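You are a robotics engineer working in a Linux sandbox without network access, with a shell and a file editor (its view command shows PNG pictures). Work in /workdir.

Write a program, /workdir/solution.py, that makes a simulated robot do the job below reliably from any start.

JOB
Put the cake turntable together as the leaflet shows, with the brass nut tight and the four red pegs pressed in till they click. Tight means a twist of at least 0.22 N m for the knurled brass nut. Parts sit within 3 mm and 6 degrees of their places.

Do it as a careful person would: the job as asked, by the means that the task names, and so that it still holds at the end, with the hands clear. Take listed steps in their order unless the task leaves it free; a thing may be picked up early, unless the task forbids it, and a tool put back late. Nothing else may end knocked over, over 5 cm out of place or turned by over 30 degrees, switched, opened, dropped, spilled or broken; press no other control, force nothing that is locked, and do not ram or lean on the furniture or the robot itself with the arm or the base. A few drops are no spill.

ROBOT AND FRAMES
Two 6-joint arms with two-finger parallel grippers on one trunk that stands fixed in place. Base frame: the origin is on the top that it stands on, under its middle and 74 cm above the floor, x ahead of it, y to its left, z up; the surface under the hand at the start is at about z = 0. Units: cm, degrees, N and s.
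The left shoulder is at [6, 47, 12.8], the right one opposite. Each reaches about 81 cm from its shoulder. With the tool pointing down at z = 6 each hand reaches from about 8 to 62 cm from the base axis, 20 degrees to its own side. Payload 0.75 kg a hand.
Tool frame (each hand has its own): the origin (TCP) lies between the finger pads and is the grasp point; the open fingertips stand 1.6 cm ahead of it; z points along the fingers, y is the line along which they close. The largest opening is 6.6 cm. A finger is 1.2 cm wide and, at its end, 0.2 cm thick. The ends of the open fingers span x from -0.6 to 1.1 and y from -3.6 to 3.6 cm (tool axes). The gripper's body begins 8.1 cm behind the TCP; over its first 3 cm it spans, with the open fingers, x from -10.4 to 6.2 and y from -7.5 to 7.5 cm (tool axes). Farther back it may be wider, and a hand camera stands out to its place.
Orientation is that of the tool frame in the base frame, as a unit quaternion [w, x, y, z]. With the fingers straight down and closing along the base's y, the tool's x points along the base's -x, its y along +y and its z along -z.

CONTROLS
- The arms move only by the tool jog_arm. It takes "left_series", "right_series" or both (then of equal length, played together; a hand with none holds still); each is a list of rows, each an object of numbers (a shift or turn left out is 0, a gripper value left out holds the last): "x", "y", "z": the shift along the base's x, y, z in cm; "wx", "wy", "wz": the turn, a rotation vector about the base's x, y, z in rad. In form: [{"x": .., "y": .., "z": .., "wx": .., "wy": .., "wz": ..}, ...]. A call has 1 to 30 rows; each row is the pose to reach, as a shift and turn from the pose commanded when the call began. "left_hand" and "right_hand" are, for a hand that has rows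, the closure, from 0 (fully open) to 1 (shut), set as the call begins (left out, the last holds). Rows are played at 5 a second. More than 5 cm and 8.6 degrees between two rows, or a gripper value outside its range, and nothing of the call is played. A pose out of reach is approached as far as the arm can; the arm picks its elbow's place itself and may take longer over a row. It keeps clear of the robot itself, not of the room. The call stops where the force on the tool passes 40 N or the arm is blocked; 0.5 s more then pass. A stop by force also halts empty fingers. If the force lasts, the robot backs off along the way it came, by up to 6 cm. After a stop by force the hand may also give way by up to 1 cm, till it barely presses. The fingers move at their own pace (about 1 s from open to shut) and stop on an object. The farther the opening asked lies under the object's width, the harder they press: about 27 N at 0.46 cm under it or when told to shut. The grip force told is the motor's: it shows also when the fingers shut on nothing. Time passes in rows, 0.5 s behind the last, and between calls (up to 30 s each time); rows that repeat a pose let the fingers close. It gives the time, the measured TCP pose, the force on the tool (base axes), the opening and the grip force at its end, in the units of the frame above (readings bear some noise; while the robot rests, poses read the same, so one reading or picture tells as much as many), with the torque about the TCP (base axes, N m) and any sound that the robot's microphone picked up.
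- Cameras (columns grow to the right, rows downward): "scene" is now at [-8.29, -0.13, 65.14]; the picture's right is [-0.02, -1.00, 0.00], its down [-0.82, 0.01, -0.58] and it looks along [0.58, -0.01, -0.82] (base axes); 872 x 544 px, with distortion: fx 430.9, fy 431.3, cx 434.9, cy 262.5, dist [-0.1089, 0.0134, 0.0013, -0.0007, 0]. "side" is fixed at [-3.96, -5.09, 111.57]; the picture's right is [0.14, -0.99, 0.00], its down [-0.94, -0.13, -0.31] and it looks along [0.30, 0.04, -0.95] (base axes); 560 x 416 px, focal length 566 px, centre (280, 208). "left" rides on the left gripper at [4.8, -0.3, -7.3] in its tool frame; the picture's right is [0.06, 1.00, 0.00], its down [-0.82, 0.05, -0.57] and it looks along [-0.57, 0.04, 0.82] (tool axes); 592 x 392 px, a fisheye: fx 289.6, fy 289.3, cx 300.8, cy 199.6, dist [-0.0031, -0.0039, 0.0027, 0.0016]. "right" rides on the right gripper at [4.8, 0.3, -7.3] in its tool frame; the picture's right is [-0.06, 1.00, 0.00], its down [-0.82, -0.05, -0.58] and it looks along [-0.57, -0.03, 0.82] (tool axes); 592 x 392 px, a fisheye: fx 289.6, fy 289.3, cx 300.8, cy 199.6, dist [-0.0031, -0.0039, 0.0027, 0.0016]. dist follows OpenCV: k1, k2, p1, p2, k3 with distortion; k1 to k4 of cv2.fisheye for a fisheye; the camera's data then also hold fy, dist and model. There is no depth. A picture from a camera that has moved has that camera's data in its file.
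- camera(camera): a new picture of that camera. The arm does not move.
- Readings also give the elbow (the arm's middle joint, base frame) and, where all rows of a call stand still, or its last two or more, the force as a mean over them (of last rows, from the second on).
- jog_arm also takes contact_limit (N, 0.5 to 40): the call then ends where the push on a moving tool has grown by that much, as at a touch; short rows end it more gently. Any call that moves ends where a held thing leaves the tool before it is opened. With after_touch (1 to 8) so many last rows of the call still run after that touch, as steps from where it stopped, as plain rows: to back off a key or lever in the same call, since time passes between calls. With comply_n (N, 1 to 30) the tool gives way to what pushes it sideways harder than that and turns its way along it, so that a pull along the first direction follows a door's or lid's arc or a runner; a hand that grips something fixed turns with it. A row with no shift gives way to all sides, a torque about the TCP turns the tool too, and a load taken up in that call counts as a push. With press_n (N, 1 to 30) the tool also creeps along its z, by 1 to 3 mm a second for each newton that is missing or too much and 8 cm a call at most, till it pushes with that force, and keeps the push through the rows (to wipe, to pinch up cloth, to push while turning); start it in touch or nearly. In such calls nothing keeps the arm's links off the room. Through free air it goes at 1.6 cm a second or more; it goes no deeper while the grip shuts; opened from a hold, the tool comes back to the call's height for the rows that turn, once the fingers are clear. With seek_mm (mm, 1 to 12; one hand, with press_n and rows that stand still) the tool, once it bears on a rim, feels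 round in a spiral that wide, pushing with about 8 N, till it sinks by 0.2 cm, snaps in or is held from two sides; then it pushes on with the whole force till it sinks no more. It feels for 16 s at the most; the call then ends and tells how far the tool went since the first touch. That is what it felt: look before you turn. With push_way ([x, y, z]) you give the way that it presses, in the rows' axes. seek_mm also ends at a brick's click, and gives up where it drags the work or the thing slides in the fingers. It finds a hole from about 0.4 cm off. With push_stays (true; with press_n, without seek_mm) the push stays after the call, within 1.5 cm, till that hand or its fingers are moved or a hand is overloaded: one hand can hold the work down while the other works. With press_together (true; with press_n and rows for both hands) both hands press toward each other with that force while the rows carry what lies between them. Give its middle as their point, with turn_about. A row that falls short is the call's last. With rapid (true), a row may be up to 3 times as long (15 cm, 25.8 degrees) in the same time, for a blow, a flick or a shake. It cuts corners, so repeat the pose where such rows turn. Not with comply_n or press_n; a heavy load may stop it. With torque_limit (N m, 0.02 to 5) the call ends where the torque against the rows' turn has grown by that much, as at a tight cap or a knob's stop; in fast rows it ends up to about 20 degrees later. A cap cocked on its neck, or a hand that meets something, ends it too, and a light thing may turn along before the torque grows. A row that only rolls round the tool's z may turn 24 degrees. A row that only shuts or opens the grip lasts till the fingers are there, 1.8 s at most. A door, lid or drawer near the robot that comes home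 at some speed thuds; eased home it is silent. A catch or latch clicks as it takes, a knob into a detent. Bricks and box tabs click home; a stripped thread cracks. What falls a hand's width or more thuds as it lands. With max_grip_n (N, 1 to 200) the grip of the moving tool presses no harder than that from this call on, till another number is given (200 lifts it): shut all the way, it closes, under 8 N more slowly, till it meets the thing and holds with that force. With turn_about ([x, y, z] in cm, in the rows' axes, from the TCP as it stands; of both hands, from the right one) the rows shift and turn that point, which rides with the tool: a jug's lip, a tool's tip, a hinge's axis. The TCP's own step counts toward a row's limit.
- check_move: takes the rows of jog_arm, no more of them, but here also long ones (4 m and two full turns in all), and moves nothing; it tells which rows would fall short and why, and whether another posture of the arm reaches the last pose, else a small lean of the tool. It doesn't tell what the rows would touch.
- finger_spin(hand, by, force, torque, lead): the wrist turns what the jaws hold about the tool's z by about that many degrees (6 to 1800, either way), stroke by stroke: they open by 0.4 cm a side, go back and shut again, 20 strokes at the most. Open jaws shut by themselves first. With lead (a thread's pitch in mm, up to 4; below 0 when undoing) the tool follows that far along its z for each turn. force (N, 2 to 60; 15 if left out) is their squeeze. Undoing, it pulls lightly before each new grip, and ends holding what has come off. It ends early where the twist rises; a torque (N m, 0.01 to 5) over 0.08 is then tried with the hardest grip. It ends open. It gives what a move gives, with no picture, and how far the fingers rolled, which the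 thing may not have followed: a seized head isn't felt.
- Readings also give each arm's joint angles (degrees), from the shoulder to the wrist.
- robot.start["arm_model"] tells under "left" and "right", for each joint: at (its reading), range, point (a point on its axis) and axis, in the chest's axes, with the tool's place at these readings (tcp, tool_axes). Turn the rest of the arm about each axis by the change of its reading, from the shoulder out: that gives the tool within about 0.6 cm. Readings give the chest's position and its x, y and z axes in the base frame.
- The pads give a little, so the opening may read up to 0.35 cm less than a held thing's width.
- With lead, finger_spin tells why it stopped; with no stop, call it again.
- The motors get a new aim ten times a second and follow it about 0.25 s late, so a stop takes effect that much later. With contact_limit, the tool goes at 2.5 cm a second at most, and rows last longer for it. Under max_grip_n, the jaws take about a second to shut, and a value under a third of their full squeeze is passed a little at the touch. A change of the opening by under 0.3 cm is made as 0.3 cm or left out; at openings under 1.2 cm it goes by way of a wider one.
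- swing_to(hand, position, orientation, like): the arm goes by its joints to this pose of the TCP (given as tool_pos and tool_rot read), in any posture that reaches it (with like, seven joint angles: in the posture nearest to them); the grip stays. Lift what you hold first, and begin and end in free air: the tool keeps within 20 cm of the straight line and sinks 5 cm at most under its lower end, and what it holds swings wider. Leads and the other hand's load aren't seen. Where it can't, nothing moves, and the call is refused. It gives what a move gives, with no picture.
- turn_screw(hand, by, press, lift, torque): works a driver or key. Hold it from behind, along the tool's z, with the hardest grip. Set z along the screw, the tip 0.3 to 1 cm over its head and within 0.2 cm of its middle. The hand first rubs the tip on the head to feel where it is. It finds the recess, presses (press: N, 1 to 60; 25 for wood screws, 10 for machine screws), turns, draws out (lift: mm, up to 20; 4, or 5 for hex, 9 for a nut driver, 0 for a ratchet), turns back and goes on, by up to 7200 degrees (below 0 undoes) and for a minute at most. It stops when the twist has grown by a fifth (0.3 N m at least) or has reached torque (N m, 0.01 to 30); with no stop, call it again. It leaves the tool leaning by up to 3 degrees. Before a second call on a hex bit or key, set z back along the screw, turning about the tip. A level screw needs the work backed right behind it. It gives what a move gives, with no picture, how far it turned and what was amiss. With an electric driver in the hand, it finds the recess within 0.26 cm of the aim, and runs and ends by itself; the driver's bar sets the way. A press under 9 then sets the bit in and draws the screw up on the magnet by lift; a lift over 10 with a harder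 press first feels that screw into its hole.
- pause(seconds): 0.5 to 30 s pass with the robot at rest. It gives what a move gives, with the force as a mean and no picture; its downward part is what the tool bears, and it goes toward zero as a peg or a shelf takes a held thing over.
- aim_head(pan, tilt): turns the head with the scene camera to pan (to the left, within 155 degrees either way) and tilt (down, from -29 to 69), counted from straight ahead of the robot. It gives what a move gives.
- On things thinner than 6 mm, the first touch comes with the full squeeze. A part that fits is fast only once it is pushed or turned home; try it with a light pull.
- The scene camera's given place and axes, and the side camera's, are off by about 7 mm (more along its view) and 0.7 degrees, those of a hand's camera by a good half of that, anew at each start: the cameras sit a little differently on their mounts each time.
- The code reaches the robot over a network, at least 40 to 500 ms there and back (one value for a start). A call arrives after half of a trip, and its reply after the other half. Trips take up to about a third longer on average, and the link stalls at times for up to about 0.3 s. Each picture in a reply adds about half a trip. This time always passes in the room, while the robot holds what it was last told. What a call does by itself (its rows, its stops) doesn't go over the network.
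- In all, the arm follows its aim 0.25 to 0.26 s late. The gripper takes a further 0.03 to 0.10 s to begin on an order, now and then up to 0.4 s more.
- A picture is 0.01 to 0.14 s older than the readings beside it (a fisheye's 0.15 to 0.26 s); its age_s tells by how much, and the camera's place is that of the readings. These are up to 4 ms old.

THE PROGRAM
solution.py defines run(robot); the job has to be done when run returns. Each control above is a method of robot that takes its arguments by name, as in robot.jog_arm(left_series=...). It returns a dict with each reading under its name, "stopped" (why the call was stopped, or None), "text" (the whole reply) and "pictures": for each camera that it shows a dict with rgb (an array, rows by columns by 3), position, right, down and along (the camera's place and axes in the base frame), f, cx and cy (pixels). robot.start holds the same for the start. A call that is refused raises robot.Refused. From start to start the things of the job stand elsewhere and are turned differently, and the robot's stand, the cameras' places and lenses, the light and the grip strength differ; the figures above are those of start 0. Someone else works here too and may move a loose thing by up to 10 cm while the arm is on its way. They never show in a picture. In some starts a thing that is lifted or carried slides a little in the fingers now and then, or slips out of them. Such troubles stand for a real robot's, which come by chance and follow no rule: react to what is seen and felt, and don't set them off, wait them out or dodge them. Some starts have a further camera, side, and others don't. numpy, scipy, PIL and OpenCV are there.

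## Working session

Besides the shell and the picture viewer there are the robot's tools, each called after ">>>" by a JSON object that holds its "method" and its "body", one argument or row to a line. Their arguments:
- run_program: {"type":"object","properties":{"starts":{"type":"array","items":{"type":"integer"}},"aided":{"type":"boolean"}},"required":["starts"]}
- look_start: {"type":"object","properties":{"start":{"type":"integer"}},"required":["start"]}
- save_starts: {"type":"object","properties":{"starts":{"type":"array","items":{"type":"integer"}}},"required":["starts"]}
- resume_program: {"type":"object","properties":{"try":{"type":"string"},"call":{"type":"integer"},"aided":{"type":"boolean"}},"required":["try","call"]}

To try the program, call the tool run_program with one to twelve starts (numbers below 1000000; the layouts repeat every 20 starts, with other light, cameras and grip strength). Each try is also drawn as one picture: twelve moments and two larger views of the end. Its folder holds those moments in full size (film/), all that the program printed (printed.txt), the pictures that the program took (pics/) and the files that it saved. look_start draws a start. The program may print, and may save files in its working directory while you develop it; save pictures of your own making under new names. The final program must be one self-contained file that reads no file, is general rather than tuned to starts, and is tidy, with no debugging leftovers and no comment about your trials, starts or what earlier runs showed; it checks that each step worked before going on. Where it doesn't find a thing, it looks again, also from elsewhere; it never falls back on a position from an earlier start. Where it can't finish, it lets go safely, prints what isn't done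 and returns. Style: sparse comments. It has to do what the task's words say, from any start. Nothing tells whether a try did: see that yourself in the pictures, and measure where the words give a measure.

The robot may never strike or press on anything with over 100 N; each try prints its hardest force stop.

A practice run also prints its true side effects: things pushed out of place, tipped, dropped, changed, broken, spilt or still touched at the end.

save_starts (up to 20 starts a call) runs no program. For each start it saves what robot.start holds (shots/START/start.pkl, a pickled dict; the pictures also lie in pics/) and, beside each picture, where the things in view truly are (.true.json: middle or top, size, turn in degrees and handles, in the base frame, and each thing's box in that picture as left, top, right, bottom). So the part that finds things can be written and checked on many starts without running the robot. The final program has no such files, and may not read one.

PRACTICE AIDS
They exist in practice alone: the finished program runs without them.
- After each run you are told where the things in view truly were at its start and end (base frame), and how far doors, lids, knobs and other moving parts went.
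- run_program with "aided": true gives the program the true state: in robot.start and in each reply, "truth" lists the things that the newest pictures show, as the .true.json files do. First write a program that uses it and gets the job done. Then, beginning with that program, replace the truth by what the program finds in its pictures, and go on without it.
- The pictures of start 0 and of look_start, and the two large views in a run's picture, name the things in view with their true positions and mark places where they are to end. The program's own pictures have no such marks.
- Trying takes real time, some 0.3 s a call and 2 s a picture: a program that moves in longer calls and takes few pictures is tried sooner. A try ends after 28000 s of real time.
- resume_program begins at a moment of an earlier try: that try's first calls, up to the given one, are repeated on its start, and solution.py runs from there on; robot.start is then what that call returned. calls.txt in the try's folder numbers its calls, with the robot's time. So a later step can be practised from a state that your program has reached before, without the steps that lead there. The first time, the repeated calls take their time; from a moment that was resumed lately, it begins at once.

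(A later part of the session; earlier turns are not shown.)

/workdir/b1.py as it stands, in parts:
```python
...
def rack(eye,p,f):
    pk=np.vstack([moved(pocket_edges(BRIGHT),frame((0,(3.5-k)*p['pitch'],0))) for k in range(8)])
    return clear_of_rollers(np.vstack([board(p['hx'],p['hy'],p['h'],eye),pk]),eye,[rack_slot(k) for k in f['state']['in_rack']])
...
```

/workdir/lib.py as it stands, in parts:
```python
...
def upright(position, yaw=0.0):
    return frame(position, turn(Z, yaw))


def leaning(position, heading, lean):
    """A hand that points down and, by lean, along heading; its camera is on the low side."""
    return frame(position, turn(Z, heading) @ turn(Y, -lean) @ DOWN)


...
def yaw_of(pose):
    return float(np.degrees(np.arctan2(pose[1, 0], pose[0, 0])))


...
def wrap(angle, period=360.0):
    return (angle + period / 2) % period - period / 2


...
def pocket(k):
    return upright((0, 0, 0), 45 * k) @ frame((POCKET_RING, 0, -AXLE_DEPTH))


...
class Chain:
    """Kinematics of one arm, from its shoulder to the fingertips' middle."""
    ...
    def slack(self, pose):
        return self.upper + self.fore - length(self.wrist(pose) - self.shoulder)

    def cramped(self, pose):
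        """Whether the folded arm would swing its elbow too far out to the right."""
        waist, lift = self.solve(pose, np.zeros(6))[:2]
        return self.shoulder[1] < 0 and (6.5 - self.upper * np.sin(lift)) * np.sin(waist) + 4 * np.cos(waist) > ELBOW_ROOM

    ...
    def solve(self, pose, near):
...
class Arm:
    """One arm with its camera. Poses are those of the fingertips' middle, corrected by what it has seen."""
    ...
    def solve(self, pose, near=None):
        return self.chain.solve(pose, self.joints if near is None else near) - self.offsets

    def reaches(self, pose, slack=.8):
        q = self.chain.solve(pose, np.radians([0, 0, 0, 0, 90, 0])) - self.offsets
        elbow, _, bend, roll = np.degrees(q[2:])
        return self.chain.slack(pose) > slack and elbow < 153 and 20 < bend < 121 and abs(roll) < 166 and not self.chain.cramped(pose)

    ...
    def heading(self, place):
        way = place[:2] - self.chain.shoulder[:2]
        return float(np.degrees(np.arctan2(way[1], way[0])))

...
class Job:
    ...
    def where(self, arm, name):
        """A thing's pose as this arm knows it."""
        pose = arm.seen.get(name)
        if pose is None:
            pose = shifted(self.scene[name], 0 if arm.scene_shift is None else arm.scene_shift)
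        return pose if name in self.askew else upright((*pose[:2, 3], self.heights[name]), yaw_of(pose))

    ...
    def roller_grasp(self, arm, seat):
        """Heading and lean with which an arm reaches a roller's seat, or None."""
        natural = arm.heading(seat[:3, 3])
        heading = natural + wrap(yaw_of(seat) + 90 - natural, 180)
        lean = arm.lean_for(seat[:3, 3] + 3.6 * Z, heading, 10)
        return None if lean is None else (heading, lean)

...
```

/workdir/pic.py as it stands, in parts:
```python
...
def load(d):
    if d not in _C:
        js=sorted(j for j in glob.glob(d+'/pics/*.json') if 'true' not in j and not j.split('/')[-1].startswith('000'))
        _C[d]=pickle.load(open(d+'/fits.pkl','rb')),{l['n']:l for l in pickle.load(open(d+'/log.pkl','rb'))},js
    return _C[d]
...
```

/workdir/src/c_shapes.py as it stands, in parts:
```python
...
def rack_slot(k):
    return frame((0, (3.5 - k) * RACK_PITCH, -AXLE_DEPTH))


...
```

```bash
cd /workdir; cat src/e_arm.py
```

```text
# The fingertips' middle in the tool frame.
TIP = frame((.42, 0, 1.6))
# A joint that moves rests this far (degrees) behind its aim, and sags by SAG.
PLAY = np.radians([.17, .85, .55, .15, .3, .3])
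SAG = np.radians([0, 0, .6, 0, -.1, 0])
FULL_OPENING = 6.6
# N m for each degree that the last joint lags behind its aim.
WRIST_SPRING = .175
# The elbow may stand out this far to the right of the right shoulder, where the wall is.
ELBOW_ROOM = 9


class Chain:
    """Kinematics of one arm, from its shoulder to the fingertips' middle."""

    def __init__(self, start, side):
        model = start['arm_model'][side]
        points = np.array(model['point']) + start['chest position']
        self.shoulder, elbow, wrist = points[1], points[3], points[5]
        self.upper, self.fore = length(elbow - self.shoulder), length(wrist - elbow)
        self.hand = length(np.array(model['tcp']) + start['chest position'] - wrist)
        self.to_wrist = inverse(TIP)[:3, 3] - self.hand * Z

    def wrist(self, pose):
        return carry(pose, self.to_wrist)

    def slack(self, pose):
        return self.upper + self.fore - length(self.wrist(pose) - self.shoulder)

    def cramped(self, pose):
        """Whether the folded arm would swing its elbow too far out to the right."""
        waist, lift = self.solve(pose, np.zeros(6))[:2]
        return self.shoulder[1] < 0 and (6.5 - self.upper * np.sin(lift)) * np.sin(waist) + 4 * np.cos(waist) > ELBOW_ROOM

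    def forward(self, q):
        waist = spin(q[0] * Z)
        fore = waist @ spin((q[1] + q[2]) * Y)
        wrist = self.shoulder + self.upper * (waist @ spin(q[1] * Y))[:, 2] + self.fore * fore[:, 2]
        rotation = fore @ spin(q[3] * Z) @ spin(q[4] * Y) @ spin(q[5] * Z)
        return frame(wrist - rotation @ self.to_wrist, rotation)

    def solve(self, pose, near):
        way = self.wrist(pose) - self.shoulder
        cosine = (way @ way - self.upper ** 2 - self.fore ** 2) / (2 * self.upper * self.fore)
        elbow = np.arccos(np.clip(cosine, -1, 1))
        waist = np.arctan2(way[1], way[0])
        lift = (np.arctan2(length(way[:2]), way[2])
                - np.arctan2(self.fore * np.sin(elbow), self.upper + self.fore * np.cos(elbow)))
        rest = (spin(waist * Z) @ spin((lift + elbow) * Y)).T @ pose[:3, :3]
        options = [np.array([waist, lift, elbow, np.arctan2(s * rest[1, 2], s * rest[0, 2]),
                             s * np.arccos(np.clip(rest[2, 2], -1, 1)), np.arctan2(s * rest[2, 1], -s * rest[2, 0])])
                   for s in SIDES]
        return min(options, key=lambda q: abs(q[3] - near[3]) + abs(q[4] - near[4]))

    def jacobian(self, q):
        pose = self.forward(q)
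        return np.stack([difference(self.forward(q + 1e-5 * e), pose) / 1e-5 for e in np.eye(6)], 1)


class Arm:
    """One arm with its camera. Poses are those of the fingertips' middle, corrected by what it has seen."""

    def __init__(self, robot, side):
        self.robot, self.side = robot, side
        self.chain = Chain(robot.start, side)
        self.joints, self.sounds = np.radians([0, 0, 0, 0, 90, 0]), []
        self.take(robot.start)
        self.lag = -SAG
        self.offsets, self.doubt = np.zeros(6), np.eye(6) * np.radians(1.5) ** 2
        view = View(robot.start['pictures'][side])
        self.rays = view.rays()
        self.mount = inverse(self.chain.forward(self.joints)) @ view.pose
        self.last_measured = self.joints
        self.seen, self.scene_shift = {}, None
        self.partner = self.part = self.held = self.picked = self.origin = None

    def take(self, reply):
        w, x, y, z = reply[self.side + '_tool_rot']
        tool = frame(reply[self.side + '_tool_pos'], Rotation.from_quat([x, y, z, w]).as_matrix())
        self.joints = self.chain.solve(tool @ TIP, self.joints)
        self.opening = reply[self.side + '_opening']
        self.force = np.array(reply[self.side + '_contact_force'])
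        self.twist = reply[self.side + '_wrist_torque'][2]
        self.sounds.append(str(reply.get('heard')))
        return reply

    def creep(self, reply):
        """Follows an idle arm, whose joints go on creeping toward their aim."""
        aim = self.joints + self.lag
        self.take(reply)
        self.lag = aim - self.joints

    @property
    def pose(self):
        return self.chain.forward(self.joints + self.offsets)

    def solve(self, pose, near=None):
        return self.chain.solve(pose, self.joints if near is None else near) - self.offsets

    def reaches(self, pose, slack=.8):
        q = self.chain.solve(pose, np.radians([0, 0, 0, 0, 90, 0])) - self.offsets
        elbow, _, bend, roll = np.degrees(q[2:])
        return self.chain.slack(pose) > slack and elbow < 153 and 20 < bend < 121 and abs(roll) < 166 and not self.chain.cramped(pose)

    def within_reach(self, pose, slack=.6):
        """The pose, leant about the fingertips as far as it takes to reach it."""
        axis = unit(np.cross(pose[:3, 3] - self.chain.shoulder, Z))
        for _ in range(90):
            outward = (self.chain.slack(pose) < slack) - int(self.chain.cramped(pose))
            if not outward:
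                break
            pose = frame(pose[:3, 3], turn(axis, .5 * outward) @ pose[:3, :3])
        return pose

    def lean_for(self, place, heading, least, usual=25, slack=4):
        """The lean nearest to least that leaves the arm neither straight nor cramped; None if there is none."""
        for lean in range(least, -36, -5) if self.chain.cramped(leaning(place, heading, least)) else range(least, 36, 5):
            if self.reaches(leaning(place, heading, lean), slack if lean < usual else 1):
                return lean
        return None

    def heading(self, place):
        way = place[:2] - self.chain.shoulder[:2]
        return float(np.degrees(np.arctan2(way[1], way[0])))

    def play(self, aims, opening=None, free=True, **options):
        """Plays rows of joint aims and keeps track of how far the joints lag behind them."""
        origin = self.chain.forward(self.joints + self.lag) @ inverse(TIP)
        changes = [difference(self.chain.forward(aim) @ inverse(TIP), origin) for aim in aims]
        options[self.side + '_series'] = [dict(zip(('x', 'y', 'z', 'wx', 'wy', 'wz'), map(float, c))) for c in changes]
        if opening is not None:
            options[self.side + '_hand'] = float(np.clip(1 - opening / FULL_OPENING, 0, 1))
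        before = expected = self.joints
        for aim in aims:
            expected = np.clip(expected, aim + SAG - PLAY, aim + SAG + PLAY)
        reply = self.take(self.robot.jog_arm(**options))
        went = self.joints - before
        self.partner.creep(reply)
        if reply['stopped'] or 'press_n' in options:
            self.lag = np.sign(went) * PLAY - SAG
        elif free:
            slipped = (abs(expected - before) < 1e-6) & (abs(went) > np.radians(.25))
            self.lag = np.where(slipped, np.sign(went) * PLAY - SAG, aims[-1] - expected)
        else:
            self.lag = aims[-1] - self.joints
        return reply

    def route(self, start, goal, near, step):
        """Joint rows along which the fingertips run straight and the hand rolls the way its joint allows."""
        roll = self.solve(goal, near)[5] - near[5]
        swing = rotvec(goal[:3, :3] @ spin(-roll * Z) @ start[:3, :3].T)
        way, angle = goal[:3, 3] - start[:3, 3], length(swing + roll * start[:3, 2])
        count = int(np.ceil(max(length(way) / step, np.degrees(angle) / min(6.5, 3 * step), 1)))
        shares = np.arange(1, count + 1) / count
        if count > 2:
            shares = np.r_[.35 / count, shares[:-1], 1 - .3 / count, 1]
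        rows = []
        for share in shares:
            pose = frame(start[:3, 3] + share * way, spin(share * swing) @ start[:3, :3] @ spin(share * roll * Z))
            near = self.solve(self.within_reach(pose, .4), near)
            rows.append(near)
        return rows

    def move(self, *goals, step=3.2, opening=None, free=True, **options):
        rows, start = [self.joints], self.pose
        for goal in goals:
            rows += self.route(start, goal, rows[-1], step)
            start = goal
        while len(rows) > 1:
            batch, rows = rows[:25], rows[24:]
            aims, lag, anchor = [], self.lag, batch[0]
            for row in batch[1:]:
                going = abs(row - anchor) > np.radians(.08)
                lag = np.where(going, np.sign(row - anchor) * PLAY - SAG, lag)
                anchor = np.where(going, row, anchor)
                aims.append(anchor + lag)
            aims = self.spaced(aims)
            for first in range(0, len(aims), 30):
                if self.play(aims[first:first + 30], opening, free, **options)['stopped']:
                    return False
        return True

    def travel(self, goal, clear, **options):
        """Goes to a pose by way of a height that is clear of everything."""
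        ends = (self.pose, goal) if gap(self.pose, goal) > 2.5 else ()
        above = [self.within_reach(shifted(end, (clear - end[2, 3]) * Z)) for end in ends if end[2, 3] < clear - .3]
        if not self.move(*above, goal, **options):
            raise Failed(f'the {self.side} arm was stopped on its way')

    def spaced(self, aims):
        """The aims with rows put in wherever a step would be too long for the robot."""
        rows = [self.joints + self.lag]
        for aim in aims:
            change = difference(self.chain.forward(aim), self.chain.forward(rows[-1]))
            count = int(np.ceil(max(length(change[:3]) / 4.5, np.degrees(length(change[3:])) / 8.2, 1)))
            rows += list(np.linspace(rows[-1], aim, count + 1)[1:])
        return rows[1:]

    def correct(self, goal, tolerance, point=(0, 0, 0), pace=1.0, **options):
        """One short move of a point that rides with the hand; joints that would have to unstick are spared."""
        across, up, degrees = tolerance
        scale = 1 / np.r_[across, across, up, np.radians([degrees] * 3)]
        miss = difference(goal @ frame(point), self.pose @ frame(point))
        jacobian = self.chain.jacobian(self.joints + self.offsets)
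        jacobian[:3] += np.cross(jacobian[3:].T, self.pose[:3, :3] @ point).T
        jacobian *= scale[:, None]
        choices = []
        for used in itertools.product((False, True), repeat=6):
            used = np.array(used)
            columns = jacobian * used
            change = np.linalg.solve(columns.T @ columns + np.eye(6) / np.radians(4) ** 2, columns.T @ (miss * scale))
            lag = np.where(used, np.sign(change) * PLAY - SAG, self.lag)
            risk = (np.radians(.03) * used + .15 * abs(lag - self.lag)) * length(jacobian.T)
            choices.append((np.sum((miss * scale - jacobian @ change) ** 2) + np.sum(risk ** 2), change, lag))
        _, change, lag = min(choices[1:], key=lambda choice: choice[0])
        count = min(int(length(miss[:3]) / pace) + 1, 20)
        shares = np.r_[np.arange(1, count + 1) / count, 1]
        return self.play(self.spaced([self.joints + lag + share * change for share in shares]), **options)

    def settle(self, goal, tolerance=(.06, .2, 1.5), point=(0, 0, 0), tries=6):
        """Corrects till the point is within tolerance: cm across, cm in height, degrees."""
        for attempt in range(tries + 1):
            miss = difference(goal @ frame(point), self.pose @ frame(point))
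            if np.all(np.array([length(miss[:2]), abs(miss[2]), np.degrees(length(miss[3:]))]) < tolerance):
                return True
            if attempt == tries or self.correct(goal, tolerance, point)['stopped']:
                return False

    def grip(self, opening, rows=2, **options):
        self.play([self.joints + self.lag] * rows, opening, free=False, **options)
        return self.opening

    def sink(self, goal, point, pace=.4):
        """Goes down to a goal without leaning on what is in the way; tells how far above it the hand stays."""
        self.correct(goal, (.05, .15, 2.5), point, pace, free=False)
        return float((carry(self.pose, point) - carry(goal, point))[2])

    def press(self, force, rows=2, **options):
        return self.play([self.joints + self.lag] * rows, press_n=force, push_way=[0, 0, -1], **options)

    def roll(self, to, pace, **options):
        """Turns the last joint alone to an angle, by pace degrees a row."""
        aim = self.joints + self.lag
        change = np.radians(to) - aim[5]
        count = int(np.ceil(abs(np.degrees(change)) / pace))
        aims = [aim + change * (k + 1) / count * np.eye(6)[5] for k in range(count)]
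        for first in range(0, count, 30):
            if self.play(aims[first:first + 30], free=False, **options)['stopped']:
                return False
        return True

    def tighten(self, twist):
        """Winds the last joint up in small steps till it bears a twist; False if the thing keeps turning."""
        for _ in range(8):
            if self.twist > twist:
                break
            self.roll(np.degrees(self.joints + self.lag)[5] + np.clip((twist + .04 - self.twist) / WRIST_SPRING, .4, 5), 1.5)
            say('tighten', np.degrees(self.joints[5]), self.twist)  #dev
        self.lag[5] = np.radians(self.twist / WRIST_SPRING)
        return self.twist > twist

    def haul(self, shift):
        """Drags what the hand holds across the table, leading it by as much as it takes and easing its weight."""
        goal = self.pose[:3, 3] + shift
        for _ in range(int(length(shift)) + 8):
            miss = (goal - self.pose[:3, 3]) * [1, 1, 0]
            if miss @ unit(shift) < .3 or self.opening < .5:
                break
            lift = .4 * Z * (self.force[2] > -5 and self.pose[2, 3] < goal[2] + .4)
            change = self.solve(shifted(self.pose, miss * min(1, 1.2 / length(miss)) + lift)) - self.joints
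            if self.play([self.joints + self.lag + share * change for share in (.33, .67, 1)], free=False)['stopped']:
                break
            say('haul', goal - self.pose[:3, 3], self.force, self.opening)  #dev
        self.relax()

    def relax(self):
        """Takes the aim back to where the hand is, so that it stops pushing."""
        aim = self.joints + np.clip(self.lag + SAG, -.5 * PLAY, .5 * PLAY) - SAG
        self.play(self.spaced([aim]), free=False)

    def look(self):
        view = View(self.robot.camera(camera=self.side)['pictures'][self.side])
        view.joints = self.joints + self.offsets
        view.number = _SPY[0].pictures  #dev
        view.hand = self.chain.forward(view.joints)
        view.pose = view.hand @ self.mount
        view.blind[(self.rays[..., 2] < np.cos(np.radians(60))) | self.finger_mask()] = 1
        return view

    def finger_mask(self):
        eye, mask = self.mount[:3, 3], False
        for s in SIDES:
            near, far = (np.array([x, s * (self.opening / 2 - .1), .04]) for x in (.57, -.5))
            inside = np.array([-.3, s * (self.opening / 2 + .6), -2.5]) - eye

            def within(point, way):
                normal = np.cross(point - eye, way)
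                return self.rays @ (np.sign(normal @ inside) * normal @ self.mount[:3, :3]).astype(np.float32) > 0

            mask |= (within(near, far - near) & within(far, (-.367, s * .104, -1))
                     & (within(near, (.22, s * .457, -1)) | within(np.array([1.6, 0, -4]), Y)))
        return mask

    def calibrate(self):
        """Finds where the camera truly sits, from the open fingers' outline."""
        view = View(self.robot.camera(camera=self.side)['pictures'][self.side])
        view.pose = self.mount
        fingers = finger_shape(self.opening)
        fit = view.search(lambda eye: fingers, frame(), (1.3, 1.0, 1.6), (1, 1, 1, .3, .3, .5), tries=6)
        if fit.good(.7):
            self.mount = inverse(fit.pose) @ self.mount
        return fit.good(.7)

    def measure(self, view, shape, guess, span=0.0, yaws=(0,)):
        """Fits a thing that lies level at the guess's height, and corrects the joints' offsets by it."""
        guess = upright(guess[:3, 3], yaw_of(guess))
        jacobian = self.chain.jacobian(view.joints)
        lever = guess[:3, 3] - view.hand[:3, 3]
        rows = np.vstack([jacobian[2] + np.cross(jacobian[3:].T, lever)[:, 2], jacobian[3:5]])
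        drift = np.radians(.05) + .008 * length((view.joints - self.last_measured)[:5])
        doubt = self.doubt + np.eye(6) * drift ** 2
        before = rows @ doubt @ rows.T + np.diag([.15, np.radians(.4), np.radians(.4)]) ** 2
        up, roll, pitch = np.sqrt(np.diag(before))
        spread = (span + .5, span + .5, up, np.degrees(roll), np.degrees(pitch), 3 + span + np.ptp(yaws))
        fit = view.search(shape, guess, (span, span, min(1.5 * up, 2)), spread, yaws) if span else view.refine(shape, guess, spread)
        if fit.good():
            gain = doubt @ rows.T @ np.linalg.inv(before)
            change = -gain @ difference(fit.pose, guess)[2:5]
            known = np.linalg.inv(np.linalg.inv(before) + np.linalg.inv(fit.doubt[2:5, 2:5]) - np.diag(1 / np.diag(before)))
            self.doubt = doubt - gain @ (before - known) @ gain.T
            self.offsets, view.joints = self.offsets + change, view.joints + change
            self.last_measured = view.joints
            correction = self.chain.forward(view.joints) @ inverse(view.hand)
            view.hand, view.pose, fit.pose = correction @ view.hand, correction @ view.pose, correction @ fit.pose
        return fit

    def inspect(self, view, shape, held, spread, span):
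        """Fits a thing between the fingers, in the hand's frame."""
        close = copy.copy(view)
        close.pose = self.mount
        return close.search(shape, held, span, spread)

    def holds(self, part):
        return -.25 - .06 * part.width < self.opening + .1 - part.width < .3

    def heard(self, sound):
        return any(sound in heard for heard in self.sounds)
```

```bash
cd /workdir; ls runs/032_start105 | grep pkl; cat build.py; cat dev.py | head -80; grep -n "def pocket" -A4 src/c_shapes.py; grep -n "def leaning" -A6 src/a_geometry.py;  grep -n "def wrap" -A4 src/a_geometry.py
```

```text
fits.pkl
log.pkl
s0000_prepare.pkl
s0006_place_base.pkl
s0025_fit_roller.pkl
s0049_fit_roller.pkl
s0067_fit_roller.pkl
s0089_fit_roller.pkl
s0118_fit_roller.pkl
s0141_fit_roller.pkl
s0158_fit_roller.pkl
s0180_fit_roller.pkl
s0191_fit_roller.pkl
"""build.py final            -> tidy solution.py
   build.py dev [x.py] [try_dir state_name]  -> practice solution.py (x.py may override STEPS/experiment)"""
import sys,glob,re,base64,zlib
src=''.join(open(f).read() for f in sorted(glob.glob('src/*.py')))
clean=''.join(l for l in src.splitlines(True) if not l.rstrip().endswith('#dev'))
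open('lib.py','w').write(clean)
if sys.argv[1]=='final': open('solution.py','w').write(clean)
else:
    out=src+'\n\n'+open('dev.py').read()
    for a in sys.argv[2:]:
        if a.endswith('.py'): out+='\n\n'+open(a).read()
        elif a.endswith('.pkl'): out+='\n_STATE='+repr(base64.b64encode(zlib.compress(open(a,'rb').read())))+'\n'
    open('solution.py','w').write(out)
import pickle as _pk,base64 as _b64,zlib as _zl,traceback as _tb,re as _re
np.set_printoptions(precision=2,suppress=True,linewidth=200)
_OUT=open('said.txt','w',buffering=1)
def note(*a): print(*a,file=_OUT)
_LOG=[];_FITS=[];_JOB=[None];_STATEOF=lambda:{k:copy.copy(getattr(_JOB[0],k)) for k in('in_rack','in_base','in_stand','in_platter','done')};_STATE=None
class _Spy:
    def __init__(s,robot): s._r=robot; s.start=robot.start; s.Refused=robot.Refused; s.n=0; s.truth=robot.start.get('truth'); s.t=0; s.pictures=0
    def __getattr__(s,name):
        f=getattr(s._r,name)
        def call(**kw):
            r=f(**kw); s.n+=1; s.pictures+=name=='camera'
            if r.get('truth') is not None: s.truth=r['truth']
            s.t=r.get('time',s.t)
            _LOG.append(dict(n=s.n,name=name,kw=kw,r={k:v for k,v in r.items() if k not in('pictures',)}))
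            extra=[l for l in r['text'].split('\n') if l and not l.startswith(('left','right','chest','head','time','taken','stops so far'))]
            if extra or r['stopped']: note('   #',s.n,name,[e.replace('; the commanded pose is now the measured one','') for e in extra or [r['stopped']]])
            return r
        return call
_SPY=[None]
def say(*a):
    if a and isinstance(a[0],str) and a[0][:3].isupper(): print(f'[{_SPY[0].n}]',*a)
    note(f'[{_SPY[0].n} {_SPY[0].t:.0f}s]',*[round(float(x),2) if isinstance(x,(float,np.floating)) else x for x in a])
def show(p): return f'{p[:3,3]} rv{np.degrees(rotvec(p[:3,:3])).round(1)}'
def off(a,b): return difference(a,b)*[1,1,1,57.3,57.3,57.3]
def truth(word,near=None,within=3):
    t=[(x['centre'],x['yaw'],x['tilt']) for x in (_SPY[0].truth or []) if word in x['name']]
    return [x for x in t if near is None or length(np.array(x[0][:2])-near[:2])<within]
def snap(view,name,*pairs):
    im=cv2.resize(np.clip(255*(view.rgb/255)**.8,0,255).astype(np.uint8)[:,:,::-1],None,fx=2,fy=2,interpolation=cv2.INTER_CUBIC)
    for shape,pose in pairs:
        pts,tg,n,found=view.matches(shape,pose,2.5);px=view.project(pts)
        for p,t,f in zip(px,tg,found): cv2.circle(im,tuple(((p+.5)*2).astype(int)),2,(255,0,255) if f and length(p-t)<1 else (0,0,255),-1)
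    _FITS.append(dict(n=_SPY[0].n,name=name,number=getattr(view,'number',None),camera=view.pose,hand=getattr(view,'hand',None),poses=[p for _,p in pairs],blind=cv2.imencode('.png',(view.blind>.5).astype(np.uint8))[1],state=_STATEOF()))
    cv2.putText(im,f'{_SPY[0].n} {name}',(8,30),0,1,(0,255,0),2)
    cv2.imwrite(f'v{_SPY[0].n:04d}_{name}.jpg',im,[1,85])
def _plain(o,skip): return {k:v for k,v in vars(o).items() if k not in skip}
def checkpoint(job,name):
    st=dict(n=_SPY[0].n,job=_plain(job,('robot','left','right','arms')),
            arms=[dict(_plain(a,('robot','rays','reply','chain','partner')),chain=vars(a.chain),part=a.part and a.part.name) for a in job.arms],lens=job.lens_for_dev)
    _pk.dump(st,open(f's{_SPY[0].n:04d}_{name}.pkl','wb'));say('=====',name)
def _restore(spy):
    st=_pk.loads(_zl.decompress(_b64.b64decode(_STATE)));spy.n=st['n']
    job=Job.__new__(Job);vars(job).update(st['job']);job.robot=spy;arms=[]
    for d,lens in zip(st['arms'],st['lens']):
        a=Arm.__new__(Arm);c=Chain.__new__(Chain);vars(c).update(d['chain']);vars(a).update(d);a.chain=c;a.part=a.part and globals()[a.part.upper()+'_PART'];a.robot=spy;a.sounds=[]
        v=View.__new__(View);v.centre,v.focal,shape=lens;v.blind=np.zeros(shape);a.rays=v.rays();arms.append(a)
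    job.left,job.right=job.arms=tuple(arms);job.left.partner,job.right.partner=job.right,job.left
    return job
def experiment(job):
    job.work()
    if job.pan is not None: job.robot.camera(camera='scene')
def run(robot):
    spy=_Spy(robot);_SPY[0]=spy
    try:
        if _STATE: job=_restore(spy)
        else:
            job=Job(spy);job.lens_for_dev=[(v.centre,v.focal,v.blind.shape) for v in (View(robot.start['pictures'][s]) for s in('left','right'))]
        _JOB[0]=job;experiment(job)
    except Exception: note(_tb.format_exc());print(_tb.format_exc()[-250:])
    finally: _pk.dump(_LOG,open('log.pkl','wb'));_pk.dump(_FITS,open('fits.pkl','wb'))
18:def pocket_edges(cue):
19-    parts = [line((-.75, t * 1.806, 0), (.75, t * 1.806, 0), 4, t * Y, cue) for t in SIDES]
20-    parts += [line((s * 1.604, -.28, 0), (s * 1.604, .28, 0), 2, s * X, cue) for s in SIDES]
21-    for s, t in itertools.product(SIDES, SIDES):
22-        parts.append(line((s * .827, t * .45, 0), (s * .827, t * 1.75, 0), 3, s * X, cue))
--
27:def pocket(k):
28-    return upright((0, 0, 0), 45 * k) @ frame((POCKET_RING, 0, -AXLE_DEPTH))
29-
30-
31-def rack_slot(k):
60:def leaning(position, heading, lean):
61-    """A hand that points down and, by lean, along heading; its camera is on the low side."""
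62-    return frame(position, turn(Z, heading) @ turn(Y, -lean) @ DOWN)
63-
64-
65-def tipped(pose):
66-    """The pose without its turn about its own z."""
78:def wrap(angle, period=360.0):
79-    return (angle + period / 2) % period - period / 2
80-
81-
82-def length(vectors):
```

```bash
cd /workdir; head -60 runs/032_start105/said.txt | cut -c1-170
```

```text
[0 0s] ===== prepare
[6 9s] scene base [42.87  2.88  7.16] rv[-0.1 -0.4  0.3] 380 0.99 set()
[6 9s] scene rack [ 25.58 -20.73   3.71] rv[-0.2 -0.5  0.2] 308 0.95 set()
[6 9s] scene stand [24.7  26.87  2.6 ] rv[-0.1 -0.2  0.5] 318 0.98 set()
[6 9s] scene cover [ 43.2  -27.22   1.57] rv[-0.  -0.4 10.3] 270 0.99 set()
[6 9s] scene nut [25.76  8.26  2.65] rv[ 0.  -0.1  0. ] 99 1.0 set()
[6 9s] scene platter [42.   33.01  3.61] rv[-0.3 -0.4  0.4] 194 1.0 set()
[6 9s] ===== place_base
[8 13s] left base [42.41  3.09  7.39] rv[-0.   0.  -0.3] 380 0.95 [ 0.  -0.1 -0.1  0.7  0.2  0.3]
[10 16s] left base [42.3   3.19  7.4 ] rv[-0.  -0.  -0.2] 249 0.98 [ 0.  -0.1  0.   0.7  0.4  0.1]
[11 18s] miss [ 0.24  0.13  0.12 -0.21 -0.31  0.05]
[12 18s] left base [42.3   3.22  7.42] rv[-0.  -0.  -0.2] 232 0.96 [ 0.  -0.1  0.   0.7  0.4  0.1]
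[13 20s] miss [-0.08 -0.19  0.13 -0.07  0.11 -0.19]
[14 20s] left base [42.3   3.19  7.42] rv[ 0.   0.  -0.1] 195 0.97 [ 0.  -0.1  0.   0.7  0.4  0.1]
[15 22s] drag left [-2.33  2.27 -0.  ] -105.32 30 2.69
[16 24s] haul [-2.29  2.09  0.02] [ 25.1 -24.5   0.1] 2.69
[17 25s] haul [-1.86  0.74  0.02] [ 26.  -22.2  -1.9] 2.62
[18 26s] haul [-1.21 -0.32  0.01] [ 26.4 -21.2  -5.3] 2.59
[19 27s] haul [-0.89 -0.81 -0.02] [ 27.2 -20.8  -6. ] 2.59
[23 31s] left base [40.79  6.12  7.4 ] rv[ 0.1 -0.  11. ] 250 0.98 [ 0.  -0.1 -0.   0.7  0.3  0.1]
[25 35s] left base [41.02  6.04  7.39] rv[-0.   0.  11.2] 371 0.96 [ 0.  -0.1 -0.2  0.7  0.3  0.1]
[25 35s] ===== fit_roller
[27 38s] left rack [ 25.2  -20.23   3.81] rv[-0.   0.  -0.2] 312 0.85 [ 0.   0.1 -0.2  0.8  0.4 -0. ]
[28 40s] miss [-0.06 -0.08 -0.14 -0.3   0.05 -0.24]
[29 40s] left rack [ 25.17 -20.27   3.82] rv[-0.   0.  -0.2] 291 0.79 [ 0.   0.2 -0.2  0.9  0.4 -0. ]
[30 42s] miss [-0.12 -0.08  0.11  0.27  0.03 -0.18]
[37 48s] left rack [ 25.21 -20.32   3.81] rv[-0.   0.1 -0.1] 236 0.85 [ 0.   0.2 -0.2  1.   0.4 -0. ]
[39 52s] width roller 1.29 [-0.13 -0.    0.63] rv[ 0.  0. 90.]
[41 56s] held [ 0.19  0.05 -0.09 -1.15 -0.   -0.65] 59 0.92 1.29
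[41 56s] left base [40.87  6.15  7.37] rv[ 0.  -0.  11.2] 165 0.95 [ 0.   0.  -0.3  0.9  0.5 -0.1]
[41 56s] to go [ 0.09 -0.07 -4.84]
[43 58s] held [ 0.2   0.04 -0.11 -1.38 -0.   -0.27] 59 0.93 1.29
[43 58s] left base [40.89  6.1   7.42] rv[ 0.2 -0.  11.3] 105 0.92 [-0.   0.1 -0.3  0.8  0.4 -0.1]
[43 58s] to go [-0.    0.07 -2.64]
[44 60s] settled [ 0.02  0.03 -2.24]
[45 62s] down 0.16 [-0.02 -0.08 -0.16] [ 1.6 -0.5  3.7]
[49 66s] left base [40.86  6.09  7.41] rv[ 0.1  0.  11.2] 154 0.91 [-0.   0.1 -0.3  0.8  0.4 -0.1]
[49 66s] sits [-0.02  0.02  0.05  0.   -0.01  0.02] 50 1.0
[49 66s] [([47.9, 7.3, 7.1], 11.0, 0)]
[49 66s] ===== fit_roller
[51 69s] left rack [ 25.23 -20.23   3.82] rv[-0.   0.  -0.1] 281 0.85 [-0.   0.2 -0.3  0.8  0.4 -0. ]
[52 72s] miss [-0.17 -0.25  0.18 -0.18 -0.05  0.  ]
[53 72s] left rack [ 25.28 -20.3    3.82] rv[ 0.1  0.1 -0. ] 256 0.83 [-0.   0.3 -0.3  0.9  0.4 -0. ]
[54 73s] miss [ 0.04 -0.05  0.13 -0.08  0.07  0.14]
[55 73s] left rack [ 25.25 -20.33   3.78] rv[-0.   0.1 -0.1] 257 0.77 [-0.   0.2 -0.3  0.9  0.4 -0. ]
[57 77s] width roller 1.29 [-0.1   0.    0.69] rv[ 0.  0. 90.]
[59 82s] held [ 0.06  0.02 -0.13 -0.45 -0.   -0.86] 56 0.96 1.29
[59 82s] left base [41.05  6.04  7.37] rv[-0.  -0.  11.3] 142 0.95 [-0.   0.1 -0.5  0.9  0.5  0. ]
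[59 82s] to go [ 0.09  0.01 -5.48]
[61 84s] held [ 0.07 -0.   -0.16  0.25 -0.   -0.13] 56 0.93 1.29
[61 84s] left base [41.02  6.03  7.42] rv[ 0.   0.1 11.2] 110 0.95 [-0.   0.2 -0.5  0.9  0.4 -0.1]
[61 84s] to go [ 0.12 -0.06 -2.55]
[62 86s] settled [ 0.06 -0.02 -2.41]
[63 88s] down 0.15 [ 0.05  0.08 -0.15] [ 0.1 -1.2  7.7]
[67 93s] left base [41.06  6.04  7.41] rv[ 0.   0.  11.2] 161 0.95 [-0.   0.2 -0.5  0.9  0.4 -0.1]
[67 93s] sits [-0.01 -0.04  0.03  0.02  0.01  0.26] 52 0.98
[67 93s] [([39.3, 13.0, 7.1], 102.0, 0)]
[67 93s] ===== fit_roller
[69 98s] left rack [ 25.36 -20.29   3.81] rv[-0.  0.  0.] 232 0.83 [-0.   0.4 -0.5  1.   0.4 -0.1]
[70 100s] miss [ 0.11 -0.03  0.35 -0.22 -0.37 -0.01]
```

```bash
cd /workdir; cat > t18.py <<'E'
import pickle,sys
from lib import *
np.set_printoptions(precision=2,suppress=True,linewidth=200)
def restore(f):
    st=pickle.load(open(f,'rb'));job=Job.__new__(Job);vars(job).update(st['job']);arms=[]
    for d in st['arms']:
        a=Arm.__new__(Arm);c=Chain.__new__(Chain);vars(c).update(d['chain']);vars(a).update(d);a.chain=c;arms.append(a)
    job.left,job.right=job.arms=tuple(arms);job.left.partner,job.right.partner=job.right,job.left
    return job
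if __name__=='__main__':
    job=restore('runs/032_start105/s0191_fit_roller.pkl')
    print(job.in_base,job.in_rack)
    for k in range(8):
      for arm in job.arms:
        seat=job.where(arm,'base')@pocket(k)
        natural = arm.heading(seat[:3, 3]); heading = natural + wrap(yaw_of(seat) + 90 - natural, 180)
        print(k,arm.side,seat[:3,3],round(natural),round(heading),job.roller_grasp(arm,seat))
    k=({*range(8)}-job.in_base).pop();arm=job.right
    seat=job.where(arm,'base')@pocket(k)
    natural = arm.heading(seat[:3, 3]); heading = natural + wrap(yaw_of(seat) + 90 - natural, 180)
    for h in (heading,heading+180):
      for lean in range(-35,36,5):
        p=leaning(seat[:3,3]+3.6*Z,h,lean)
        print(round(h),lean,round(arm.chain.slack(p),1),np.degrees(arm.chain.solve(p,np.radians([0,0,0,0,90,0]))),arm.chain.cramped(p),arm.reaches(p))
E
python3 t18.py
```

```text
{0, 1, 2, 3, 4, 6, 7} {7}
0 left [48.21  7.42  7.1 ] -43 -79 (-78.69959545037011, 20)
0 right [47.73  8.18  7.1 ] 53 101 None
1 left [45.07 12.11  7.1 ] -42 -34 (-33.6995954503701, 10)
1 right [44.6  12.87  7.1 ] 57 146 None
2 left [39.53 13.2   7.1 ] -45 11 (11.300404549629924, 10)
2 right [39.07 13.97  7.1 ] 62 11 None
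3 left [34.85 10.07  7.1 ] -52 -124 (-123.69959545037014, 10)
3 right [34.38 10.84  7.1 ] 64 56 (56.253659961864784, 25)
4 left [33.75  4.53  7.1 ] -57 -79 (-78.69959545037011, 10)
4 right [33.28  5.31  7.1 ] 62 101 (101.25365996186477, 25)
5 left [36.89 -0.16  7.1 ] -57 -34 (-33.69959545037013, 15)
5 right [36.41  0.62  7.1 ] 57 146 None
6 left [42.42 -1.25  7.1 ] -53 11 (11.300404549629867, 30)
6 right [41.94 -0.49  7.1 ] 52 11 (11.253659961864756, 25)
7 left [47.11  1.89  7.1 ] -48 -124 None
7 right [46.63  2.65  7.1 ] 51 56 (56.25365996186476, 25)
146 -35 0.4 [ 70.05  68.54  13.54 -35.1  104.39 -83.22] False False
146 -30 0.5 [ 68.55  66.98  14.57 -30.15 103.45 -83.57] False False
146 -25 0.6 [ 66.94  65.61  15.49 -25.18 102.57 -84.09] False False
146 -20 0.6 [ 65.24  64.44  16.3  -20.19 101.77 -84.74] False False
146 -15 0.7 [ 63.47  63.46  17.03 -15.17 101.05 -85.51] False False
146 -10 0.7 [ 61.63  62.68  17.67 -10.12 100.44 -86.39] False False
146 -5 0.8 [ 59.76  62.1   18.23  -5.07  99.94 -87.36] False False
146 0 0.8 [ 57.86  61.73  18.71   0.    99.56 -88.4 ] False True
146 5 0.8 [ 55.95  61.56  19.11   5.07  99.32 -89.48] False True
146 10 0.9 [ 54.05  61.61  19.44  10.12  99.2  -90.6 ] False True
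146 15 0.9 [ 52.19  61.85  19.69  15.16  99.22 -91.72] False True
146 20 0.9 [ 50.37  62.29  19.87  20.17  99.37 -92.83] False True
146 25 0.9 [ 48.62  62.92  19.98  25.14  99.65 -93.91] False True
146 30 0.9 [ 46.94  63.74  20.02  30.07 100.05 -94.95] False True
146 35 0.9 [ 45.37  64.74  19.98  34.96 100.56 -95.92] False True
326 -35 0.9 [ 44.69  65.24  19.94  34.86 100.56  83.26] False True
326 -30 0.9 [ 46.23  64.17  20.01  30.   100.05  84.21] False True
326 -25 0.9 [47.86 63.27 20.01 25.09 99.64 85.24] False True
326 -20 0.9 [49.58 62.55 19.93 20.14 99.35 86.31] False True
326 -15 0.9 [51.37 62.02 19.78 15.14 99.18 87.42] False True
326 -10 0.9 [53.22 61.69 19.56 10.12 99.15 88.54] False True
326 -5 0.9 [55.1  61.56 19.26  5.06 99.24 89.66] False True
326 0 0.8 [57.01 61.63 18.89  0.   99.47 90.75] False True
326 5 0.8 [58.91 61.91 18.45 -5.07 99.84 91.8 ] False False
326 10 0.7 [ 60.8   62.39  17.93 -10.13 100.32  92.78] False False
326 15 0.7 [ 62.65  63.08  17.32 -15.19 100.92  93.68] False False
326 20 0.6 [ 64.46  63.97  16.64 -20.22 101.62  94.48] False False
326 25 0.6 [ 66.19  65.06  15.86 -25.23 102.41  95.16] False False
326 30 0.5 [ 67.84  66.34  14.99 -30.22 103.28  95.7 ] False False
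326 35 0.5 [ 69.39  67.82  14.01 -35.18 104.21  96.09] False False
```

```bash
cd /workdir; cat > t19.py <<'E'
import glob
from t18 import *
seen={}
for d in sorted(glob.glob('runs/03*')+glob.glob('runs/02[6-9]*')):
    fs=sorted(glob.glob(d+'/s*_fit_roller.pkl'))
    if not fs: continue
    job=restore(fs[0]);left,right=job.arms
    base=job.where(right,'base');rack=job.where(left,'rack')
    at=[job.roller_grasp(left,rack@rack_slot(k)) for k in range(8)]
    atr=[job.roller_grasp(right,job.where(right,'rack')@rack_slot(k)) for k in range(8)]
    n=int(d.split('start')[1])
    row=[]
    for yaw in range(0,45,5):
        b=upright(base[:3,3],yaw); bl=upright(job.where(left,'base')[:3,3],yaw)
        r=[job.roller_grasp(right,b@pocket(k)) for k in range(8)];l=[job.roller_grasp(left,bl@pocket(k)) for k in range(8)]
        row.append(f"{sum(x is None for x in r)}{'!' if any(x is None and y is None for x,y in zip(r,l)) else ' '}")
    print(n%20,n,base[:2,3],round(yaw_of(base)),'rack',rack[:2,3],'L',sum(map(bool,at)),'R',sum(map(bool,atr)),' '.join(row))
E
python3 t19.py | sort -n
```

```text
0 100 [36.47  2.67] 1 rack [ 24.14 -20.35] L 4 R 8 2  2  2  1  2  2  2  2  2 
0 120 [36.11  2.79] 1 rack [ 24.57 -20.71] L 4 R 8 2  2  2  1  2  2  2  2  2 
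0 40 [36.45  2.49] 7 rack [ 23.94 -20.04] L 4 R 8 2  2  1  1  2  2  2  2  2 
0 60 [36.34  2.94] 1 rack [ 24.12 -20.42] L 4 R 8 2  2  2  1  2  2  2  2  2 
1 101 [39.41  5.24] 7 rack [ 23.57 -21.53] L 4 R 8 2  3  3  3  3  2  2  2  2 
1 121 [39.2   5.48] 7 rack [ 23.47 -21.37] L 4 R 8 2  3  3  3  3  2  2  2  2 
1 121 [39.6   4.96] 6 rack [ 23.35 -21.43] L 4 R 8 2  3  3  3  3  2  2  2  2 
1 61 [39.43  5.24] 8 rack [ 23.31 -20.97] L 4 R 8 2  3  3  3  3  2  2  2  2 
2 102 [39.76  5.1 ] 5 rack [ 23.39 -21.24] L 4 R 8 2  3  3  3  3  2  2  2  2 
2 122 [39.32  5.07] 6 rack [ 23.61 -21.26] L 4 R 8 2  3  3  3  3  2  2  2  2 
2 42 [39.86  5.33] 9 rack [ 23.39 -21.37] L 4 R 8 3  3  3  3  3  2  2  2  2 
2 62 [39.45  5.35] 6 rack [ 23.4 -21.4] L 4 R 8 2  3  3  3  3  2  2  2  2 
3 103 [35.86  2.08] 0 rack [ 18.36 -21.41] L 4 R 8 2  2  1  1  1  2  2  2  2 
3 123 [35.86  2.11] 0 rack [ 18.24 -21.29] L 4 R 8 2  2  1  1  1  2  2  2  2 
3 43 [35.89  1.72] -1 rack [ 17.97 -21.57] L 4 R 8 2  2  1  1  1  2  2  2  2 
4 104 [40.36  5.08] 9 rack [ 24.4  -21.36] L 4 R 8 3  3  3  3  3  2  2  2  2 
4 124 [40.55  5.09] 9 rack [ 24.5  -21.22] L 4 R 8 3  3  3  3  3  3  2  2  2 
4 64 [39.9   5.42] 7 rack [ 24.68 -21.85] L 4 R 8 3  3  3  3  3  3  2  2  2 
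5 105 [40.51  6.1 ] 10 rack [ 25.15 -20.51] L 4 R 8 3  3  3  3  3  3  2  2  3 
5 105 [40.79  6.12] 11 rack [ 25.12 -20.52] L 4 R 8 3  3  3  3  3  3  2  2  3 
5 125 [40.56  6.09] 10 rack [ 24.72 -20.24] L 4 R 8 3  3  3  3  3  3  2  2  3 
5 45 [40.7   5.75] 9 rack [ 24.62 -20.45] L 4 R 8 3  3  3  3  3  3  2  2  2 
6 106 [37.13  2.27] 1 rack [ 19.95 -21.5 ] L 4 R 8 2  2  1  1  2  2  2  2  2 
6 126 [37.02  2.33] 0 rack [ 19.56 -21.24] L 4 R 8 2  2  1  1  2  2  2  2  2 
7 107 [40.24  5.75] 10 rack [ 25.4  -20.95] L 4 R 8 3  3  3  3  3  3  2  2  2 
7 127 [40.42  5.41] 11 rack [ 25.32 -20.85] L 4 R 8 3  3  3  3  3  3  2  2  2 
8 108 [38.44  7.04] 3 rack [ 21.38 -21.5 ] L 4 R 8 3  3  3  3  3  3  2  2  2 
8 128 [38.45  6.98] 4 rack [ 21.56 -21.78] L 4 R 8 3  3  3  3  3  3  2  2  2 
9 109 [37.58  3.9 ] 0 rack [ 23.92 -26.55] L 3 R 8 2  2  2  3  2  2  2  2  2 
9 129 [37.62  4.02] -2 rack [ 24.12 -26.8 ] L 3 R 8 2  2  3  3  2  2  2  2  2 
9 49 [38.09  3.52] 5 rack [ 23.89 -26.49] L 3 R 8 2  2  3  3  2  2  2  2  2 
10 110 [39.58  4.58] 8 rack [ 25.09 -21.56] L 4 R 8 2  3  3  3  3  2  2  2  2 
10 130 [39.5   4.69] 9 rack [ 24.86 -21.4 ] L 4 R 8 2  3  3  3  3  2  2  2  2 
11 111 [39.63  6.04] 6 rack [ 25.36 -20.56] L 4 R 8 3  3  3  3  3  3  2  2  2 
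11 131 [39.61  5.75] 6 rack [ 25.68 -20.77] L 4 R 8 3  3  3  3  3  3  2  2  2 
11 51 [40.16  5.93] 10 rack [ 25.06 -20.22] L 4 R 8 3  3  3  3  3  3  2  2  2 
12 112 [39.33  5.72] 6 rack [ 22.2  -20.54] L 4 R 8 3  3  3  3  3  3  2  2  2 
12 112 [39.45  5.72] 7 rack [ 22.2  -20.56] L 4 R 8 3  3  3  3  3  3  2  2  2 
13 113 [39.96  5.34] 7 rack [ 24.14 -19.79] L 4 R 8 3  3  3  3  3  3  2  2  2 
14 114 [38.45  4.59] 7 rack [ 22.65 -21.79] L 4 R 8 2  2  3  3  3  2  2  2  2 
15 115 [39.64  5.56] 7 rack [ 22.85 -21.03] L 4 R 8 3  3  3  3  3  3  2  2  2 
15 55 [39.93  5.38] 9 rack [ 22.82 -20.95] L 4 R 8 3  3  3  3  3  3  2  2  2 
16 116 [37.01  2.22] 1 rack [ 19.88 -21.6 ] L 4 R 8 2  2  1  1  2  2  2  2  2 
17 117 [37.11  2.47] -1 rack [ 19.33 -20.86] L 4 R 8 2  2  2  1  2  2  2  2  2 
17 57 [37.1   2.29] 1 rack [ 19.98 -21.53] L 4 R 8 2  2  1  1  2  2  2  2  2 
18 118 [36.44  2.43] 0 rack [ 18.85 -21.16] L 4 R 8 2  2  1  1  2  2  2  2  2 
18 118 [36.44  2.52] 0 rack [ 18.82 -21.08] L 4 R 8 2  2  1  1  2  2  2  2  2 
19 119 [37.63  3.4 ] 0 rack [ 20.05 -20.13] L 4 R 8 2  2  2  2  2  2  2  2  2 
```

```bash
cd /workdir; cat > t19.py <<'E'
import glob
from t18 import *
def slack(arm,seat):
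    natural = arm.heading(seat[:3, 3]); heading = natural + wrap(yaw_of(seat) + 90 - natural, 180)
    return arm.chain.slack(leaning(seat[:3,3]+3.6*Z,heading,25))
for d in sorted(glob.glob('runs/03[0-2]*')):
    fs=sorted(glob.glob(d+'/s*_fit_roller.pkl'))
    if not fs: continue
    job=restore(fs[0]);left,right=job.arms
    base=job.where(right,'base');rack=job.where(left,'rack')
    n=int(d.split('start')[1])
    s=np.array([slack(right,base@pocket(k)) for k in range(8)]);o=np.argsort(s)
    l=np.array([slack(left,job.where(left,'base')@pocket(k)) for k in o])
    print(n%20,n,s[o].round(1),l[:5].round(1),np.array([slack(left,rack@rack_slot(k)) for k in range(5)]).round(1))
E
python3 t19.py | sort -n | awk '!s[$1]++'
```

```text
0 100 [-6.1 -2.8  2.   5.5  7.9  9.1  9.9 10.4] [12.9 14.   5.8 11.7  9.7] [12.6  8.4  4.2 -0.2 -4.5]
1 101 [-10.7  -5.   -2.9   3.2   3.4   4.8   6.8   7. ] [13.4 14.   6.4 12.2  9.4] [11.7  7.5  3.2 -1.1 -5.5]
2 102 [-10.7  -5.3  -2.7   2.9   3.5   4.8   6.7   6.9] [13.2 13.7  6.3 12.1  9.2] [12.1  7.9  3.6 -0.8 -5.2]
3 103 [-5.2 -2.2  2.9  6.2  8.8  9.9 10.6 11.2] [12.8 14.1  5.5 11.6 10. ] [13.5  9.2  4.7  0.3 -4.2]
4 104 [-11.5  -4.9  -3.7   2.6   3.2   4.1   6.6   6.7] [12.8 13.4  5.9  8.8 11.7] [11.3  7.2  3.  -1.3 -5.6]
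5 105 [-12.6  -5.6  -4.9   1.6   2.5   3.    5.7   5.7] [13.5 14.   6.6  9.4 12.4] [12.1  7.9  3.7 -0.6 -5. ]
6 106 [-6.3 -2.7  1.8  5.7  7.8  9.  10.  10.4] [12.3 13.6  5.  11.   9.5] [13.1  8.7  4.3 -0.1 -4.6]
7 107 [-12.   -5.2  -4.3   2.1   2.8   3.5   6.1   6.2] [13.3 13.8  6.4  9.2 12.2] [11.5  7.4  3.2 -1.1 -5.5]
8 108 [-10.9  -7.   -2.8   1.4   3.2   4.4   5.6   6. ] [14.9 16.5  7.6 13.7 12.4] [12.2  8.   3.7 -0.6 -5. ]
9 109 [-7.6 -4.4  0.5  3.9  6.4  7.6  8.4  8.9] [12.9 14.4  5.6 11.7 10.3] [  7.    2.8  -1.6  -5.9 -10.4]
10 110 [-10.6  -4.2  -2.8   3.5   3.9   4.9   7.3   7.5] [13.1 13.6  6.1  9.  12. ] [11.2  7.   2.8 -1.6 -5.9]
11 111 [-11.3  -6.   -3.4   2.2   2.9   4.2   6.    6.3] [13.6 14.4  6.5 12.4 10. ] [12.1  7.9  3.6 -0.7 -5.1]
12 112 [-11.   -5.6  -3.    2.7   3.2   4.5   6.4   6.7] [13.6 14.4  6.6 12.5 10. ] [12.9  8.7  4.4  0.1 -4.3]
13 113 [-11.3  -5.3  -3.4   2.9   2.9   4.3   6.5   6.6] [13.3 14.   6.4  9.4 12.2] [13.1  9.   4.7  0.4 -4. ]
14 114 [-9.7 -4.1 -1.8  4.1  4.5  5.8  7.8  8. ] [13.6 14.2  6.7 12.5  9.7] [11.6  7.4  3.2 -1.2 -5.6]
15 115 [-11.2  -5.3  -3.3   2.9   3.    4.3   6.5   6.7] [13.5 14.2  6.5 12.4  9.7] [12.1  8.   3.8 -0.5 -4.9]
16 116 [-6.2 -2.6  1.9  5.7  7.9  9.1 10.1 10.5] [12.1 13.7  4.7 10.8  9.8] [13.   8.6  4.2 -0.2 -4.7]
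17 117 [-6.2 -3.1  2.   5.3  7.9  9.   9.7 10.2] [12.3 13.8  4.9 11.   9.8] [13.6  9.3  5.   0.6 -3.9]
18 118 [-5.8 -2.7  2.3  5.6  8.2  9.4 10.1 10.6] [12.8 14.1  5.6 11.6  9.9] [13.6  9.2  4.9  0.4 -4.1]
19 119 [-7.3 -4.   0.9  4.3  6.8  7.9  8.7  9.2] [12.7 14.3  5.3 11.4 10.3] [14.1  9.9  5.5  1.1 -3.3]
```

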